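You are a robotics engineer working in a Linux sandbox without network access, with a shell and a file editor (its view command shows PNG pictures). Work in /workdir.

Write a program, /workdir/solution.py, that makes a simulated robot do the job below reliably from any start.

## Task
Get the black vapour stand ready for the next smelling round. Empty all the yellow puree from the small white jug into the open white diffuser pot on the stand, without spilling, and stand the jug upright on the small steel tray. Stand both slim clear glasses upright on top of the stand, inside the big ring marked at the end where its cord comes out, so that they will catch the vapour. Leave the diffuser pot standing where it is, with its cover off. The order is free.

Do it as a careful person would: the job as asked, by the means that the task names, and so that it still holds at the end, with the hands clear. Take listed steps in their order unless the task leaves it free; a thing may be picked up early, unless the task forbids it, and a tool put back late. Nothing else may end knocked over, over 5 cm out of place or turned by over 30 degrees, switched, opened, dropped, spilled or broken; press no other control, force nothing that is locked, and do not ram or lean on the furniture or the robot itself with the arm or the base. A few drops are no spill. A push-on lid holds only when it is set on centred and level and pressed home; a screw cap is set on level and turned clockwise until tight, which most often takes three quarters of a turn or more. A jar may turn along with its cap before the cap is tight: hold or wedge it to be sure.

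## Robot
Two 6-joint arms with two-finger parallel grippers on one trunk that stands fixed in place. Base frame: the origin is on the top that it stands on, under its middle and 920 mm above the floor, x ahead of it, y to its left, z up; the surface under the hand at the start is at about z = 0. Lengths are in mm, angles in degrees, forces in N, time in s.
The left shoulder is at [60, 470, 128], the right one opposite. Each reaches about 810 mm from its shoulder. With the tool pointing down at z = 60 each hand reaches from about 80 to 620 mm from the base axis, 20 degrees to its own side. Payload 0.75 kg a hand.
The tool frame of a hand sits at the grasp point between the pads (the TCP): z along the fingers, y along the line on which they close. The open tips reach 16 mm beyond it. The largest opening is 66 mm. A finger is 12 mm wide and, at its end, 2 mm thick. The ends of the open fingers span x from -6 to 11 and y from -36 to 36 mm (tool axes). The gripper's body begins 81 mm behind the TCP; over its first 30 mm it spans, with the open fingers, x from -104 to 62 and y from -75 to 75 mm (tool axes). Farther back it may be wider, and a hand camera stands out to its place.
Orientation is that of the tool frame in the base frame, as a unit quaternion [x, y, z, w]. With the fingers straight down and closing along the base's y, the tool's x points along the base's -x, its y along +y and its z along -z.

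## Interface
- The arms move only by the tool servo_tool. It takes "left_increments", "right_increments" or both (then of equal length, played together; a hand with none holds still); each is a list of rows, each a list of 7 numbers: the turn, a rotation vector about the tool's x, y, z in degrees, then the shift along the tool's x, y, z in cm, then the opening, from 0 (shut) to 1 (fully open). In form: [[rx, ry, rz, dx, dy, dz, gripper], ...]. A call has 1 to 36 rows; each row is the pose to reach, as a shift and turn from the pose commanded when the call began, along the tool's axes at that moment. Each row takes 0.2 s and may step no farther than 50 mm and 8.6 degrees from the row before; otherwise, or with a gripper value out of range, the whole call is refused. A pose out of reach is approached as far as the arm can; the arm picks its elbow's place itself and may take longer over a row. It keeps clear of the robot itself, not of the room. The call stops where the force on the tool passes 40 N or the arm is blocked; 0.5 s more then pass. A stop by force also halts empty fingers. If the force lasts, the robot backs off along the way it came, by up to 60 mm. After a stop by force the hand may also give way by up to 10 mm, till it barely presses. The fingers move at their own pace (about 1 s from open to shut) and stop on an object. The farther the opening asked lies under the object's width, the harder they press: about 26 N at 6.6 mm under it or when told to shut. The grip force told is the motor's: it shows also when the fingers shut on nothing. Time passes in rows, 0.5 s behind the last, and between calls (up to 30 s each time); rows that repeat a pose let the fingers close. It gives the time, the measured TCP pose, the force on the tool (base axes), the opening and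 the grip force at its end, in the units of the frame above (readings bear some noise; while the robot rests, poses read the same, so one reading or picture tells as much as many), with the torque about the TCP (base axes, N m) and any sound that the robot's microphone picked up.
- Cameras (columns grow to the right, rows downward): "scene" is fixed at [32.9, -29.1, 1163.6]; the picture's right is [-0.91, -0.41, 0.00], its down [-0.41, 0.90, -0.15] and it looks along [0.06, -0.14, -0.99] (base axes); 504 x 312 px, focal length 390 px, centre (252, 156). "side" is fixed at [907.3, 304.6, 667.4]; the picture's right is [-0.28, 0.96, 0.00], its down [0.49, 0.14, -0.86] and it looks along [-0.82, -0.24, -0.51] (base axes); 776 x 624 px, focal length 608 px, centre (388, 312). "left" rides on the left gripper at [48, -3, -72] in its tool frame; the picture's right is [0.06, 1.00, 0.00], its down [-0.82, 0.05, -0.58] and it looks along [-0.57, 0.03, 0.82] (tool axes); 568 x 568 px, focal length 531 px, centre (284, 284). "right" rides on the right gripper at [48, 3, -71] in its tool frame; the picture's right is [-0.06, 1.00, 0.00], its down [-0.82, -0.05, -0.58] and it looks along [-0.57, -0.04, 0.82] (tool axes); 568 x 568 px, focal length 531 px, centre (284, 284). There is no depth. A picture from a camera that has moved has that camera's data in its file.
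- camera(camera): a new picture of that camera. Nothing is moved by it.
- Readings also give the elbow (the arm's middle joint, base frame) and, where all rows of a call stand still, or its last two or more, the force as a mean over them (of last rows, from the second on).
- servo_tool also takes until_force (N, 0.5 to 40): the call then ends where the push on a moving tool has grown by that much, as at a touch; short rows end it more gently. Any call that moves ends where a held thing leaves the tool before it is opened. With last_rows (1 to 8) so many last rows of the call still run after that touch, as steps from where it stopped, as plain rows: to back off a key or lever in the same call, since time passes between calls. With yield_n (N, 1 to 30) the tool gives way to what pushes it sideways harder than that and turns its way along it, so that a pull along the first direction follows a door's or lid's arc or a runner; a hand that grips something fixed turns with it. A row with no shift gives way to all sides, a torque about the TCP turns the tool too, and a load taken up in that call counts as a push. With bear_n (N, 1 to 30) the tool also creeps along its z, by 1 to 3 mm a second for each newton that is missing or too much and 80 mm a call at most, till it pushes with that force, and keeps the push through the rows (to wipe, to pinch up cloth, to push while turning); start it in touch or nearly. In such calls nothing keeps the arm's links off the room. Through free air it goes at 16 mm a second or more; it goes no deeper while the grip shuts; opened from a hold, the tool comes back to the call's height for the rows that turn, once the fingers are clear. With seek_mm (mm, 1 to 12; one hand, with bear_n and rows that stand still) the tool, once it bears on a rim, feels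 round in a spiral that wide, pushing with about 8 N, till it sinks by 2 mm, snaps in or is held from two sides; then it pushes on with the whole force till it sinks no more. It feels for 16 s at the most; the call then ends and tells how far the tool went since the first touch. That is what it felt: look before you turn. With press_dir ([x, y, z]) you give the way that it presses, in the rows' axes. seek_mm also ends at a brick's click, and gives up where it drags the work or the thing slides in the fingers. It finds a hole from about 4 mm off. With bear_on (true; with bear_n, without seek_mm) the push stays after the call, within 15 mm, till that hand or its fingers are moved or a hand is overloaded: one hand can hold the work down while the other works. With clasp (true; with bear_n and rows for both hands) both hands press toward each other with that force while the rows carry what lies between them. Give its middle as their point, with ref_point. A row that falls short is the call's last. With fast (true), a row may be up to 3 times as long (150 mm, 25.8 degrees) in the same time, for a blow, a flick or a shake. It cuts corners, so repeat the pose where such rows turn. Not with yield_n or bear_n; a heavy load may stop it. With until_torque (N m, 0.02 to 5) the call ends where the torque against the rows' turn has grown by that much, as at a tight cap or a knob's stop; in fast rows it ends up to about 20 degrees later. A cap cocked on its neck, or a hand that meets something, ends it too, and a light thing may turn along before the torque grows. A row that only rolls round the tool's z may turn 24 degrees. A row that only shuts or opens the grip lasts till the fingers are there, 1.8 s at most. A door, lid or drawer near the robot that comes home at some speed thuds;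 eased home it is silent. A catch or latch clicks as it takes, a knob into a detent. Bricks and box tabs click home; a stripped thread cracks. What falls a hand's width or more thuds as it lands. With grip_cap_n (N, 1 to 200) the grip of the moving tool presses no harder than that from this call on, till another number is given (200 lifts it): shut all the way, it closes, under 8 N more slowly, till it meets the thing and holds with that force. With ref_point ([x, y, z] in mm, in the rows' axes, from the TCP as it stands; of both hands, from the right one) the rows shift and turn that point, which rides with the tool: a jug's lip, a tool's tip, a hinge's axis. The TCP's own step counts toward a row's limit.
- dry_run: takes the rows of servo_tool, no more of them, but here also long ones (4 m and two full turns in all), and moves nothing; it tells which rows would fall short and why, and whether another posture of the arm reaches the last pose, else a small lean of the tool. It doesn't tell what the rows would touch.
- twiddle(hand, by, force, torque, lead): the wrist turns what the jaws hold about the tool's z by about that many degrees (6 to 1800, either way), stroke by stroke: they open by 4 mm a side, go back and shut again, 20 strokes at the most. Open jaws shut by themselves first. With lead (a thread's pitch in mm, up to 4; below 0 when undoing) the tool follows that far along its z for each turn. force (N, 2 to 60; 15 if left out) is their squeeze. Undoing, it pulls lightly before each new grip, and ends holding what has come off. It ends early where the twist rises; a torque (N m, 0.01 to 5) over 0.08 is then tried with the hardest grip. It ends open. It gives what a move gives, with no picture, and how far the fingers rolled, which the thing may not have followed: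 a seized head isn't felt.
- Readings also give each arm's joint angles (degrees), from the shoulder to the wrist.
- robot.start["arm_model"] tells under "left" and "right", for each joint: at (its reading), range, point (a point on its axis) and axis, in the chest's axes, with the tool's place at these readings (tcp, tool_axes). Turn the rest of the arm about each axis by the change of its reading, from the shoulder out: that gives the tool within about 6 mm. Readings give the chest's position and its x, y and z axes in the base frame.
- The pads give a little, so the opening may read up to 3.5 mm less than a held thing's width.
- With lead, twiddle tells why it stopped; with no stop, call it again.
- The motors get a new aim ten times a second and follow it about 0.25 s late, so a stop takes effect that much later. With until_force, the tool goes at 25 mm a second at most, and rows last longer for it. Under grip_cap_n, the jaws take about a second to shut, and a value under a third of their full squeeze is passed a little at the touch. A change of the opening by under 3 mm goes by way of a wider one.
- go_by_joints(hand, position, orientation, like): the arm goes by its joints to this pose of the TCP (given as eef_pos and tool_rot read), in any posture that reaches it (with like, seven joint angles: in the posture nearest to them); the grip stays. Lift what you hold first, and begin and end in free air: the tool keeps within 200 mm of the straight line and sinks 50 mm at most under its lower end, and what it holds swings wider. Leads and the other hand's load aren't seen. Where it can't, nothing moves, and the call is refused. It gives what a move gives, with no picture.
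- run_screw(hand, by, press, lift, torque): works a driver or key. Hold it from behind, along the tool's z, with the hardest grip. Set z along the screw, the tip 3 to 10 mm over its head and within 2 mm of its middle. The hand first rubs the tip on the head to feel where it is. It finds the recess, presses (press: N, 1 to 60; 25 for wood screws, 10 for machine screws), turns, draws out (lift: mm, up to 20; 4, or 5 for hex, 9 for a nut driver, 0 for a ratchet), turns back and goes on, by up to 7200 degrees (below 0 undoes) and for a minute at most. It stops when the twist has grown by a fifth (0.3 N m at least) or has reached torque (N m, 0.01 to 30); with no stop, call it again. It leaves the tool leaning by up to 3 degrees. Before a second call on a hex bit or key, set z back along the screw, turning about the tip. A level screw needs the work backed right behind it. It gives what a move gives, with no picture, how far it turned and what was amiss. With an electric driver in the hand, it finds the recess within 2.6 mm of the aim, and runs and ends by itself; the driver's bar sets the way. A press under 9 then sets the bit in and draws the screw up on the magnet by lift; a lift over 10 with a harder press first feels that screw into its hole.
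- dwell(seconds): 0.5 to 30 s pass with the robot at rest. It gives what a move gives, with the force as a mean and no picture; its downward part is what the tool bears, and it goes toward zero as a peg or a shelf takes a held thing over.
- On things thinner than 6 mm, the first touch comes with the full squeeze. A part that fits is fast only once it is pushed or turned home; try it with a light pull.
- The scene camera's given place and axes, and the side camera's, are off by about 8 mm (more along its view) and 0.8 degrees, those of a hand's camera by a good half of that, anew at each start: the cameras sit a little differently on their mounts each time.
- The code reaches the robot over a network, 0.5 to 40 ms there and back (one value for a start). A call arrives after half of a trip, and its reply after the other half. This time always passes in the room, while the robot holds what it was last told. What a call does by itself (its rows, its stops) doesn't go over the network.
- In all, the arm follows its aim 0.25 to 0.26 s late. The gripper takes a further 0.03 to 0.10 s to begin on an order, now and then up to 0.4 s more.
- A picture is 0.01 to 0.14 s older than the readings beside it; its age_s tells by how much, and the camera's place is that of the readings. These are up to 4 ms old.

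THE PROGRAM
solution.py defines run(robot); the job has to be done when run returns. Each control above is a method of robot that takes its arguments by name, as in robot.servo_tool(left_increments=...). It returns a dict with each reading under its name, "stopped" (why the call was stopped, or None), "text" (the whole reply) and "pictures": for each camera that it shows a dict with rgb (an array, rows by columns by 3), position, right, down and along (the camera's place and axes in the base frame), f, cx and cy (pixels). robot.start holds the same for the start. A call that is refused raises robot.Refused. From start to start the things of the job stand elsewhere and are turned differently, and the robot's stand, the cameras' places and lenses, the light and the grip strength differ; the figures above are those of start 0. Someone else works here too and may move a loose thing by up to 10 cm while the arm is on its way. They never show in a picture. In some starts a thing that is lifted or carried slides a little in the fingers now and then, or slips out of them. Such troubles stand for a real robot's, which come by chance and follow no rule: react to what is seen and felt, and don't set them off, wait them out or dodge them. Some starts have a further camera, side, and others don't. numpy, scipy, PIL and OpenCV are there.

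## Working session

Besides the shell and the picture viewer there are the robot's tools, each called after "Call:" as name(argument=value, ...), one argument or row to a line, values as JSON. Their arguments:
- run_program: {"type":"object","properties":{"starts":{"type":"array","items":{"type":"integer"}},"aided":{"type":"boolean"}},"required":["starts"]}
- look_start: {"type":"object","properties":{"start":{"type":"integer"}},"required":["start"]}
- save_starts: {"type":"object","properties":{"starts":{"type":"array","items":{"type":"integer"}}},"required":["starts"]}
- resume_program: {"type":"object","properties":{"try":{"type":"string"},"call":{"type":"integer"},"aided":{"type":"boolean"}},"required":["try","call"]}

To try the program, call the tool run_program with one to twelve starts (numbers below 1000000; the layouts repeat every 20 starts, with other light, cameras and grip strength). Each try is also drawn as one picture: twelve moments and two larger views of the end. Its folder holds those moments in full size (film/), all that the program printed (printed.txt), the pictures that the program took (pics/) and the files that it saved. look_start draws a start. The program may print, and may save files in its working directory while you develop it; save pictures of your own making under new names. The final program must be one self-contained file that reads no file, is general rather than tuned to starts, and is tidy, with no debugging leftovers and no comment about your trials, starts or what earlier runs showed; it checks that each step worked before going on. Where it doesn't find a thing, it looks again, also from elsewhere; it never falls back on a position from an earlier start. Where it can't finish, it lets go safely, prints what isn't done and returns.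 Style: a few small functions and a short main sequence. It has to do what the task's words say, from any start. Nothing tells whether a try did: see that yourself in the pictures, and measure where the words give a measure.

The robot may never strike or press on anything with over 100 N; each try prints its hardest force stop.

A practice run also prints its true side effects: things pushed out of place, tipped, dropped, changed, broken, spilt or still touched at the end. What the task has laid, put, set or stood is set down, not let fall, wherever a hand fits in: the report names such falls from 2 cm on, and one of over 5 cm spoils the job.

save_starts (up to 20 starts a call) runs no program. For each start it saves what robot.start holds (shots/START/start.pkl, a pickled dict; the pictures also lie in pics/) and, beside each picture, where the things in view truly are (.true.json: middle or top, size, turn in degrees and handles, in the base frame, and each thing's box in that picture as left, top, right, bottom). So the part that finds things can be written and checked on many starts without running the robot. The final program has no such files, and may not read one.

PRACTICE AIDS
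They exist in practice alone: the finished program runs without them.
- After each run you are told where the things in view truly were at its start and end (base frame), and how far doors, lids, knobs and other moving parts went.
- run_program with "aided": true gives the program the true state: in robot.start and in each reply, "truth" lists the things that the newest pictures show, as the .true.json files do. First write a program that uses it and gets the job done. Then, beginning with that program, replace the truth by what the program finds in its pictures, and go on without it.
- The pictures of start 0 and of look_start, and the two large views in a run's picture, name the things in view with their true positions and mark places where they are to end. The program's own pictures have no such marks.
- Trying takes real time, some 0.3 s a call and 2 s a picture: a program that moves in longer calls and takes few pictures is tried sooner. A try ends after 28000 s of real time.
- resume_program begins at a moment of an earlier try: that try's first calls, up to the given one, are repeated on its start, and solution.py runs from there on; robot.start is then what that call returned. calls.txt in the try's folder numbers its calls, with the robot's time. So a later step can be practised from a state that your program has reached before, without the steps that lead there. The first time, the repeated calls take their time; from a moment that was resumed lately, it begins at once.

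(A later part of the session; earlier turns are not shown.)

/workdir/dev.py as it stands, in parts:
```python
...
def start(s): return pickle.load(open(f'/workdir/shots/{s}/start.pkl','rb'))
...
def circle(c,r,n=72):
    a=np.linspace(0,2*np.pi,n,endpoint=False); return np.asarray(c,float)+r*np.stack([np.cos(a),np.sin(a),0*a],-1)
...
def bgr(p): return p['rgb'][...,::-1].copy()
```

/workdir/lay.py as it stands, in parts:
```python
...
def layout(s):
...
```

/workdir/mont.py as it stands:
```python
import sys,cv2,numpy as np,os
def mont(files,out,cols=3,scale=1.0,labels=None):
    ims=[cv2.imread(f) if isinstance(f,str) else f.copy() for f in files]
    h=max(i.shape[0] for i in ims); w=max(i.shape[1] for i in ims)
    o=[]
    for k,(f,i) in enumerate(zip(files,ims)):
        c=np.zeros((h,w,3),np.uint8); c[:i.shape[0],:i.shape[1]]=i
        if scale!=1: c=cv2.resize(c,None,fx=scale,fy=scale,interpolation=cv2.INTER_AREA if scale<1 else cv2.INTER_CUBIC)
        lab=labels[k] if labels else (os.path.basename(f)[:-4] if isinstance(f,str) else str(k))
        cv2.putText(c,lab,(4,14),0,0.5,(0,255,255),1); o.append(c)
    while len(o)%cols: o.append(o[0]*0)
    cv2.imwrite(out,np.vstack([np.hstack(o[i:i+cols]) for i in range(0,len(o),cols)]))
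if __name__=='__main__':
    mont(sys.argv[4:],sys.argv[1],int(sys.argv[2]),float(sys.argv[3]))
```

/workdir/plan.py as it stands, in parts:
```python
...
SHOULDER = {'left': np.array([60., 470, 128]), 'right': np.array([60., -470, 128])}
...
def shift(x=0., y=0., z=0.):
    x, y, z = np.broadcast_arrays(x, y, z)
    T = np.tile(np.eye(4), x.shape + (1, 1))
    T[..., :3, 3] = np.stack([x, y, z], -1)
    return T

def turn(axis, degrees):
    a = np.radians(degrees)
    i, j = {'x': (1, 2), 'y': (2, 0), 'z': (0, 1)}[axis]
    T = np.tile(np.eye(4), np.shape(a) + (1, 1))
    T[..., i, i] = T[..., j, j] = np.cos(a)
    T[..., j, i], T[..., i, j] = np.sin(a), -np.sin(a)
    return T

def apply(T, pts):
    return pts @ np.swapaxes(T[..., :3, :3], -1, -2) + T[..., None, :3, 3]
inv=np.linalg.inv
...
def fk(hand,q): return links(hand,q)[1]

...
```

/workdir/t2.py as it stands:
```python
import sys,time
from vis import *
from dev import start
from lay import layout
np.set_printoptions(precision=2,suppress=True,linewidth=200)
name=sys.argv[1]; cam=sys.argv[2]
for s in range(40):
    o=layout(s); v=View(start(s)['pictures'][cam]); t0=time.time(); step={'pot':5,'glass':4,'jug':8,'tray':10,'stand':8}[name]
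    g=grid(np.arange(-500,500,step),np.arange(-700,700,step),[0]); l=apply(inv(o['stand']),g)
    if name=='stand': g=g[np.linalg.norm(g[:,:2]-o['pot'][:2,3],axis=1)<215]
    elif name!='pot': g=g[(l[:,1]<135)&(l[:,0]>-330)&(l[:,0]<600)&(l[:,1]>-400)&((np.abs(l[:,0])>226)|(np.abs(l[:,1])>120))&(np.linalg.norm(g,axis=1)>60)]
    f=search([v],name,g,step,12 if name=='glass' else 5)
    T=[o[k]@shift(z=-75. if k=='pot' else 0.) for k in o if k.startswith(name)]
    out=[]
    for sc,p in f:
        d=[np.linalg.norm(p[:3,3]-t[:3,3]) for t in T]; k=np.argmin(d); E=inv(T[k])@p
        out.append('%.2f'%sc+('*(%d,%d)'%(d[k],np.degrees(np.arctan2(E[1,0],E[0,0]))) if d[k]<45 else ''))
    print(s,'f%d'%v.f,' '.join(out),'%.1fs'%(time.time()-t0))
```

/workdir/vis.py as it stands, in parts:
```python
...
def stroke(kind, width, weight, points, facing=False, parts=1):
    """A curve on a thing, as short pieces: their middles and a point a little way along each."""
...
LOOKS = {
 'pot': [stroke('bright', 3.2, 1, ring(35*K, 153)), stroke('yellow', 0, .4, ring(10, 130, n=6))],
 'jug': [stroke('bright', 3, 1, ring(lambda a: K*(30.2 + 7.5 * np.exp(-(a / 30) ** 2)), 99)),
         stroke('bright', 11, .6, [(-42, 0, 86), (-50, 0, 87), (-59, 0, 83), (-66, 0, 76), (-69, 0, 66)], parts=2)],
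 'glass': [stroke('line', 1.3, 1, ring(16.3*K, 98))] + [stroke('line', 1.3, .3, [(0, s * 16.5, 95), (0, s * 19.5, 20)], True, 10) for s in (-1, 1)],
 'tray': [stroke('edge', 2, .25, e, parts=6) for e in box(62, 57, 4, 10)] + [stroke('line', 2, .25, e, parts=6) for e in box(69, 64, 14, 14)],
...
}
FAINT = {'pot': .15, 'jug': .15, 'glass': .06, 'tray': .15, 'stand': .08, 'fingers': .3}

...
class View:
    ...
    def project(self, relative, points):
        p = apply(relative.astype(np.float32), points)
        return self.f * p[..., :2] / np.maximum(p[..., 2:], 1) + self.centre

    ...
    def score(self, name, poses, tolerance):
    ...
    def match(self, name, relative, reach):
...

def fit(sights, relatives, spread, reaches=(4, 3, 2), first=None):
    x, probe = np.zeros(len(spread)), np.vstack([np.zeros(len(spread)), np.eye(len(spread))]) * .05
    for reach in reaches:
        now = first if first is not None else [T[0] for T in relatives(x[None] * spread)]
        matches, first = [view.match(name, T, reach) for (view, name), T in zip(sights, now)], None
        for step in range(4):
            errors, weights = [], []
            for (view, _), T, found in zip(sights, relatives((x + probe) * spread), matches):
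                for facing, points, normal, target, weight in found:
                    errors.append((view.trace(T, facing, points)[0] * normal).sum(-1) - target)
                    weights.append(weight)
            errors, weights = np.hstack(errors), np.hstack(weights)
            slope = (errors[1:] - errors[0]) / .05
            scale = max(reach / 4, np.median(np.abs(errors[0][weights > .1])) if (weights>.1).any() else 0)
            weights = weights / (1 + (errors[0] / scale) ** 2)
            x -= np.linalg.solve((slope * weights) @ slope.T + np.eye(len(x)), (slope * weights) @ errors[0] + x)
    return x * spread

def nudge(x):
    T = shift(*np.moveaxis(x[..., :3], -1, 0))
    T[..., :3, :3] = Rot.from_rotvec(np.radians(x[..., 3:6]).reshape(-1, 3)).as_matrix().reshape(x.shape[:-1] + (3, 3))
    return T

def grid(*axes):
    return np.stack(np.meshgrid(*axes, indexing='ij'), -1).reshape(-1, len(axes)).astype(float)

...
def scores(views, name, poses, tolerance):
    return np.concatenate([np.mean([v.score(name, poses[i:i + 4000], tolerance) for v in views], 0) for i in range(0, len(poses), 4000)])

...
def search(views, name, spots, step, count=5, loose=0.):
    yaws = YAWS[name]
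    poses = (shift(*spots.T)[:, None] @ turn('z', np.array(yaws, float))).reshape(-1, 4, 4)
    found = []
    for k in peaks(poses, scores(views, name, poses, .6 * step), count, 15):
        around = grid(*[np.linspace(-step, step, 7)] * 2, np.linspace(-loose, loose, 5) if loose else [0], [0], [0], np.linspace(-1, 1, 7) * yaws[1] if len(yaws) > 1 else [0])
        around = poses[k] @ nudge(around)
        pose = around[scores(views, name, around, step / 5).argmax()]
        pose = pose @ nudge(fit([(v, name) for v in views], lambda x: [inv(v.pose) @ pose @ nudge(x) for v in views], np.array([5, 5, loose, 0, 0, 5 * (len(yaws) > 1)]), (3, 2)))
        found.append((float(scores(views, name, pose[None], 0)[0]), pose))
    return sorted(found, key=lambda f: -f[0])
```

```bash
cd /workdir && sed -i 's/count, 15):/count, 4 * step):/' vis.py && export OMP_NUM_THREADS=1; (python3 t2.py tray scene > /tmp/o1; python3 t2.py glass scene > /tmp/o3) & python3 t2.py stand scene > /tmp/o2; wait; paste /tmp/o1 /tmp/o2; cat /tmp/o3
```

```text
0 f389 0.28*(4,0) 0.19 0.11 0.09 -0.02 1.1s	0 f389 0.24*(13,0) 0.14*(9,2) 0.10*(36,-3) 0.07*(30,4) 0.07 12.7s
1 f284 0.31*(23,-1) 0.15 0.10 0.08 0.08 1.0s	1 f284 0.19*(15,0) 0.12*(28,1) 0.08*(39,3) 0.07*(25,-4) 0.05 11.0s
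2 f406 0.21*(19,178) 0.17 0.12 0.08 0.04 1.0s	2 f406 0.18*(17,1) 0.12*(30,-1) 0.11*(23,4) 0.08*(37,-3) 0.06 10.5s
3 f357 0.28*(9,0) 0.16 0.12 0.07 0.05 1.2s	3 f357 0.22*(13,0) 0.10*(27,-1) 0.09*(20,3) 0.09*(41,-5) 0.08*(17,3) 10.5s
4 f373 0.22 0.19*(1,0) 0.11 0.11 0.11 1.0s	4 f373 0.18*(8,-1) 0.11*(21,3) 0.09*(38,-4) 0.06 0.03 9.4s
5 f319 0.32*(17,179) 0.18 0.18 0.09 0.04 0.9s	5 f319 0.21*(10,0) 0.14*(24,1) 0.10*(29,-5) 0.09 0.04 10.4s
6 f428 0.29*(8,179) 0.08 0.07 0.07 0.03 0.9s	6 f428 0.20*(9,0) 0.13*(18,4) 0.09*(23,3) 0.06*(39,-3) 0.05 10.4s
7 f428 0.27*(15,0) 0.18 0.16 0.14 0.00 0.9s	7 f428 0.17*(12,0) 0.12*(13,4) 0.08*(30,-1) 0.07 0.05 10.3s
8 f283 0.29*(15,-179) 0.15 0.12 0.10 0.06 0.9s	8 f283 0.16*(14,0) 0.12*(34,3) 0.08 0.08*(30,2) 0.03 10.7s
9 f328 0.28*(21,0) 0.16 0.08 0.07 -0.02 0.8s	9 f328 0.20*(19,0) 0.13*(17,5) 0.09*(35,-4) 0.06 0.02 11.3s
10 f307 0.23*(5,178) 0.10 0.08 0.08 0.05 0.9s	10 f307 0.19*(1,0) 0.11*(12,1) 0.09 0.08 0.06 10.2s
11 f301 0.32*(16,179) 0.20 0.07 0.06 0.04 0.9s	11 f301 0.18*(12,1) 0.14*(27,4) 0.09*(35,-1) 0.07 0.05 10.0s
12 f428 0.38*(12,-179) 0.18 0.08 0.07 0.06 0.9s	12 f428 0.20*(13,0) 0.09*(40,4) 0.07*(41,6) 0.07*(19,-1) 0.05*(15,-5) 10.2s
13 f428 0.32*(16,-178) 0.15 0.13 0.11 0.09 0.9s	13 f428 0.16*(11,0) 0.14*(35,2) 0.08*(11,-3) 0.04 0.03 11.6s
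14 f204 0.21 0.19*(12,179) 0.10 0.09 0.04 0.8s	14 f204 0.15*(10,0) 0.10*(17,4) 0.06 0.05 0.03 10.0s
15 f386 0.28*(4,178) 0.12 0.11 0.09 0.05 0.9s	15 f386 0.21*(5,0) 0.09*(25,4) 0.08*(16,-4) 0.07 0.07*(26,-2) 9.0s
16 f428 0.29*(9,179) 0.20 0.14 0.10 0.02 0.9s	16 f428 0.22*(3,0) 0.10*(28,4) 0.08*(29,-4) 0.07*(28,-3) 0.06*(16,3) 9.7s
17 f367 0.46*(7,-1) 0.21*(24,179) 0.16 0.12 0.09 1.0s	17 f367 0.19*(11,0) 0.10*(19,3) 0.09*(28,-6) 0.07*(33,2) 0.06*(25,4) 9.4s
18 f386 0.22*(12,178) 0.14 0.09 0.09 0.07 1.0s	18 f386 0.15*(7,0) 0.11*(27,5) 0.10*(20,-1) 0.08*(19,-3) 0.06*(43,-6) 10.3s
19 f428 0.49*(20,179) 0.21*(17,178) 0.16 0.08 0.07 1.0s	19 f428 0.19*(14,0) 0.08 0.07*(17,-6) 0.06*(21,-1) 0.06*(31,4) 10.8s
20 f358 0.44*(21,0) 0.17 0.11 0.11 0.06 1.0s	20 f358 0.15*(18,0) 0.14*(40,3) 0.09*(15,-4) 0.07*(27,-3) 0.04*(38,4) 14.4s
21 f341 0.25*(8,0) 0.20 0.11 0.08 0.05 1.0s	21 f341 0.20*(12,0) 0.13*(19,4) 0.12*(25,-2) 0.09*(34,2) 0.09*(9,-1) 12.1s
22 f301 0.21*(7,-179) 0.21 0.18 0.12 0.03 1.0s	22 f301 0.16*(9,0) 0.12*(34,-6) 0.11*(26,5) 0.10*(25,-1) 0.08 11.3s
23 f244 0.18*(6,-1) 0.18 0.13 0.13 0.08 0.9s	23 f244 0.15*(9,0) 0.09*(34,6) 0.07*(31,-2) 0.06 0.03 12.3s
24 f323 0.31*(14,0) 0.19 0.16 0.12 0.11 0.9s	24 f323 0.21*(11,0) 0.12*(31,1) 0.11 0.09*(22,3) 0.09*(17,-3) 10.2s
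25 f397 0.24*(8,-179) 0.23 0.14 0.11 0.10 0.9s	25 f397 0.18*(8,0) 0.09*(27,-4) 0.09*(15,4) 0.08*(12,-1) 0.08*(34,5) 10.8s
26 f428 0.17*(18,-179) 0.10*(43,179) 0.09 0.05 0.03 0.9s	26 f428 0.28*(15,0) 0.12*(29,3) 0.09 0.07*(33,-2) 0.05*(10,-3) 11.6s
27 f373 0.20 0.17*(14,179) 0.14 0.13 0.06 0.8s	27 f373 0.15*(15,0) 0.08*(15,-1) 0.07*(28,-4) 0.07*(36,-1) 0.06*(40,5) 11.3s
28 f428 0.19 0.18*(14,-179) 0.13 0.08 0.07 0.9s	28 f428 0.13*(14,0) 0.10*(19,4) 0.09*(24,3) 0.08*(29,-1) 0.05*(32,-5) 12.3s
29 f321 0.26*(16,1) 0.18 0.15 0.07 0.06 0.9s	29 f321 0.22*(20,1) 0.13*(37,5) 0.10*(28,-3) 0.08 0.08 12.7s
30 f425 0.27*(17,179) 0.18 0.11 0.08 0.06 1.0s	30 f425 0.14*(14,0) 0.10*(41,4) 0.09*(6,0) 0.08*(20,-1) 0.06*(9,-4) 10.6s
31 f379 0.18*(9,179) 0.16 0.13 0.09 0.08 1.0s	31 f379 0.20*(10,0) 0.13*(17,3) 0.08*(27,-2) 0.07*(32,-6) 0.07*(10,-1) 10.9s
32 f398 0.26*(15,-1) 0.11 0.09 0.09 0.08 0.9s	32 f398 0.20*(9,0) 0.09*(13,-1) 0.09*(37,4) 0.07*(32,-3) 0.03 13.0s
33 f407 0.25*(13,-177) 0.09 0.08 0.05 0.01 0.9s	33 f407 0.15*(10,0) 0.07 0.07 0.06*(24,19) 0.06 12.7s
34 f199 0.32*(16,-177) 0.10 0.09 0.07 0.05 0.8s	34 f199 0.13*(14,0) 0.12*(11,5) 0.07*(30,0) 0.07 0.07*(30,-1) 15.4s
35 f309 0.21*(20,-179) 0.21 0.12 0.08 0.07 0.9s	35 f309 0.18*(17,0) 0.11*(40,-4) 0.09*(31,4) 0.08*(12,-3) 0.07 10.8s
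36 f403 0.58*(13,179) 0.21 0.17 0.07 0.04 0.9s	36 f403 0.21*(18,0) 0.12*(19,3) 0.10*(34,3) 0.09 0.05 14.3s
37 f428 0.26*(7,0) 0.10 0.09*(36,167) 0.08 0.04 0.9s	37 f428 0.23*(11,0) 0.09*(24,5) 0.09*(30,-1) 0.08*(21,-3) 0.06 15.6s
38 f428 0.22*(17,0) 0.16 0.10 0.07 0.05 0.9s	38 f428 0.27*(14,0) 0.12*(30,4) 0.07*(9,-4) 0.06*(31,-2) 0.06*(13,-2) 16.0s
39 f428 0.35*(40,179) 0.16 0.10 0.10 0.07 0.9s	39 f428 0.18*(33,0) 0.09*(35,-5) 0.08 0.04 0.03 17.8s
0 f389 0.33*(12,0) 0.31*(11,0) 0.20 0.17 0.16 0.15 0.14 0.11 0.11 0.11 0.09 0.04 0.4s
1 f284 0.25*(20,0) 0.22 0.22 0.20*(21,0) 0.20 0.18 0.15 0.13 0.11 0.11 0.09 0.07 0.4s
2 f406 0.23 0.19*(15,0) 0.18 0.17 0.15 0.15 0.15 0.13 0.10 0.10*(24,0) 0.07 0.02 0.4s
3 f357 0.24*(8,0) 0.21*(16,0) 0.18*(3,0) 0.16 0.16 0.15 0.14 0.11 0.10 0.09 0.09 0.08 0.4s
4 f373 0.22*(7,0) 0.21 0.19*(5,0) 0.18*(16,0) 0.15 0.14 0.12*(13,0) 0.11 0.10 0.10*(26,0) 0.06 0.00 0.4s
5 f319 0.45*(15,0) 0.32*(12,0) 0.20 0.18 0.13 0.12 0.10 0.08 0.06 0.06 0.04 0.01 0.4s
6 f428 0.36*(6,0) 0.25*(10,0) 0.19*(10,0) 0.16 0.16*(15,0) 0.15*(36,0) 0.15 0.13 0.12 0.08*(28,0) 0.07 0.00 0.4s
7 f428 0.39*(13,0) 0.23 0.18 0.17 0.15 0.14*(17,0) 0.14 0.13 0.13 0.12 0.12 0.04 0.4s
8 f283 0.31*(17,0) 0.25 0.24 0.20*(17,0) 0.17*(32,0) 0.17 0.15 0.13 0.11 0.10 0.09*(35,0) 0.08 0.4s
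9 f328 0.17*(17,0) 0.16 0.15 0.14 0.13 0.13 0.13 0.13 0.09 0.07 0.06 0.01 0.4s
10 f307 0.31*(10,0) 0.23 0.17 0.15*(2,0) 0.15*(24,0) 0.14 0.13 0.12*(35,0) 0.11 0.10 0.09 0.07 0.4s
11 f301 0.41*(7,0) 0.31*(7,0) 0.26*(8,0) 0.22 0.19 0.18 0.17 0.15 0.14*(26,0) 0.12 0.12 0.08 0.4s
12 f428 0.28 0.16 0.15 0.14 0.12 0.12 0.12 0.11 0.10 0.10*(15,0) 0.06*(14,0) 0.05*(38,0) 0.4s
13 f428 0.18 0.17*(34,0) 0.16 0.13 0.12*(13,0) 0.11 0.10*(11,0) 0.09 0.09 0.06 0.06 0.03 0.4s
14 f204 0.37*(10,0) 0.32*(9,0) 0.23 0.22 0.21 0.20 0.20 0.19 0.18 0.18 0.17 0.16 0.4s
15 f386 0.21*(5,0) 0.15 0.13 0.12 0.12 0.12 0.12*(18,0) 0.10 0.10 0.07*(8,0) 0.05 0.05 0.5s
16 f428 0.40*(6,0) 0.25*(4,0) 0.16 0.16 0.15 0.14 0.12 0.12 0.11 0.09 0.05 0.03 0.4s
17 f367 0.27*(10,0) 0.21*(7,0) 0.19 0.19*(27,0) 0.15 0.14 0.14*(13,0) 0.13 0.12 0.11 0.09 0.05 0.4s
18 f386 0.25*(10,0) 0.22 0.21*(13,0) 0.17 0.16 0.16 0.15 0.10 0.09 0.09*(5,0) 0.07*(29,0) 0.06 0.4s
19 f428 0.20*(35,0) 0.20 0.16 0.14*(14,0) 0.12 0.10 0.09 0.07 0.05*(12,0) 0.02 0.02 -0.02 0.4s
20 f358 0.24*(19,0) 0.19*(19,0) 0.18 0.17 0.16 0.15 0.11 0.11 0.10 0.10 0.07 0.06 0.4s
21 f341 0.20*(14,0) 0.16 0.16 0.13 0.13 0.12 0.11 0.11 0.11 0.08 0.08 0.08 0.4s
22 f301 0.24*(12,0) 0.22*(12,0) 0.21 0.19 0.18 0.17 0.16*(8,0) 0.16 0.15 0.13 0.13 0.09*(28,0) 0.4s
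23 f244 0.36*(2,0) 0.24*(8,0) 0.22 0.21 0.17 0.16*(15,0) 0.16 0.16 0.13 0.11 0.10*(11,0) 0.06 0.4s
24 f323 0.24*(24,0) 0.21*(15,0) 0.21 0.20 0.18*(30,0) 0.15 0.15*(15,0) 0.11 0.10 0.09 0.05 0.00 0.4s
25 f397 0.21*(22,0) 0.19*(33,0) 0.17 0.16 0.16*(10,0) 0.15 0.14 0.14 0.14 0.13 0.13*(3,0) 0.08 0.4s
26 f428 0.15*(42,0) 0.15 0.14*(17,0) 0.14*(29,0) 0.14 0.13 0.13 0.11*(42,0) 0.10*(41,0) 0.10*(15,0) 0.10 0.07*(38,0) 0.4s
27 f373 0.37*(11,0) 0.21 0.18 0.14 0.12*(11,0) 0.12*(12,0) 0.09 0.07 0.06 0.02 0.02 0.00 0.4s
28 f428 0.16 0.16 0.15 0.15 0.14 0.13*(15,0) 0.11 0.10 0.10 0.07 0.05 -0.02 0.4s
29 f321 0.37*(12,0) 0.24 0.22*(18,0) 0.21*(20,0) 0.20 0.18 0.16*(22,0) 0.16*(19,0) 0.11 0.10 0.09*(26,0) -0.00 0.4s
30 f425 0.24*(9,0) 0.19*(34,0) 0.17 0.15 0.14 0.13*(17,0) 0.11*(31,0) 0.11*(22,0) 0.10*(21,0) 0.09 0.07*(26,0) 0.06*(9,0) 0.4s
31 f379 0.32*(14,0) 0.24 0.22*(40,0) 0.22*(17,0) 0.20 0.19 0.13 0.13 0.11 0.09 0.02*(35,0) -0.05*(9,0) 0.4s
32 f398 0.21 0.16 0.16*(9,0) 0.15 0.15*(10,0) 0.12*(17,0) 0.12 0.11 0.10 0.10 0.06 0.01*(42,0) 0.4s
33 f407 0.24*(14,0) 0.24 0.21 0.17*(9,0) 0.13 0.11 0.10 0.10 0.09 0.09 0.05 0.04 0.4s
34 f199 0.23 0.22 0.21*(12,0) 0.18 0.17*(12,0) 0.17 0.16 0.16 0.16 0.14 0.13 0.08 0.4s
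35 f309 0.25 0.18 0.17 0.16 0.16 0.14 0.13 0.13 0.11 0.10 0.05 0.01 0.5s
36 f403 0.24*(14,0) 0.22 0.20*(17,0) 0.19 0.18*(40,0) 0.14 0.12*(28,0) 0.12 0.11 0.11 0.11 0.05 0.4s
37 f428 0.18*(8,0) 0.17*(32,0) 0.15*(7,0) 0.13 0.12 0.10 0.08 0.07 0.07*(8,0) 0.04 0.04 0.03 0.4s
38 f428 0.29*(17,0) 0.23 0.23*(14,0) 0.21*(44,0) 0.20 0.18 0.18*(32,0) 0.16*(39,0) 0.16 0.12 0.11 0.08 0.4s
39 f428 0.28*(34,0) 0.17*(31,0) 0.16 0.16*(14,0) 0.13*(11,0) 0.10 0.09 0.08 0.08 0.07 0.06 0.02 0.4s
```

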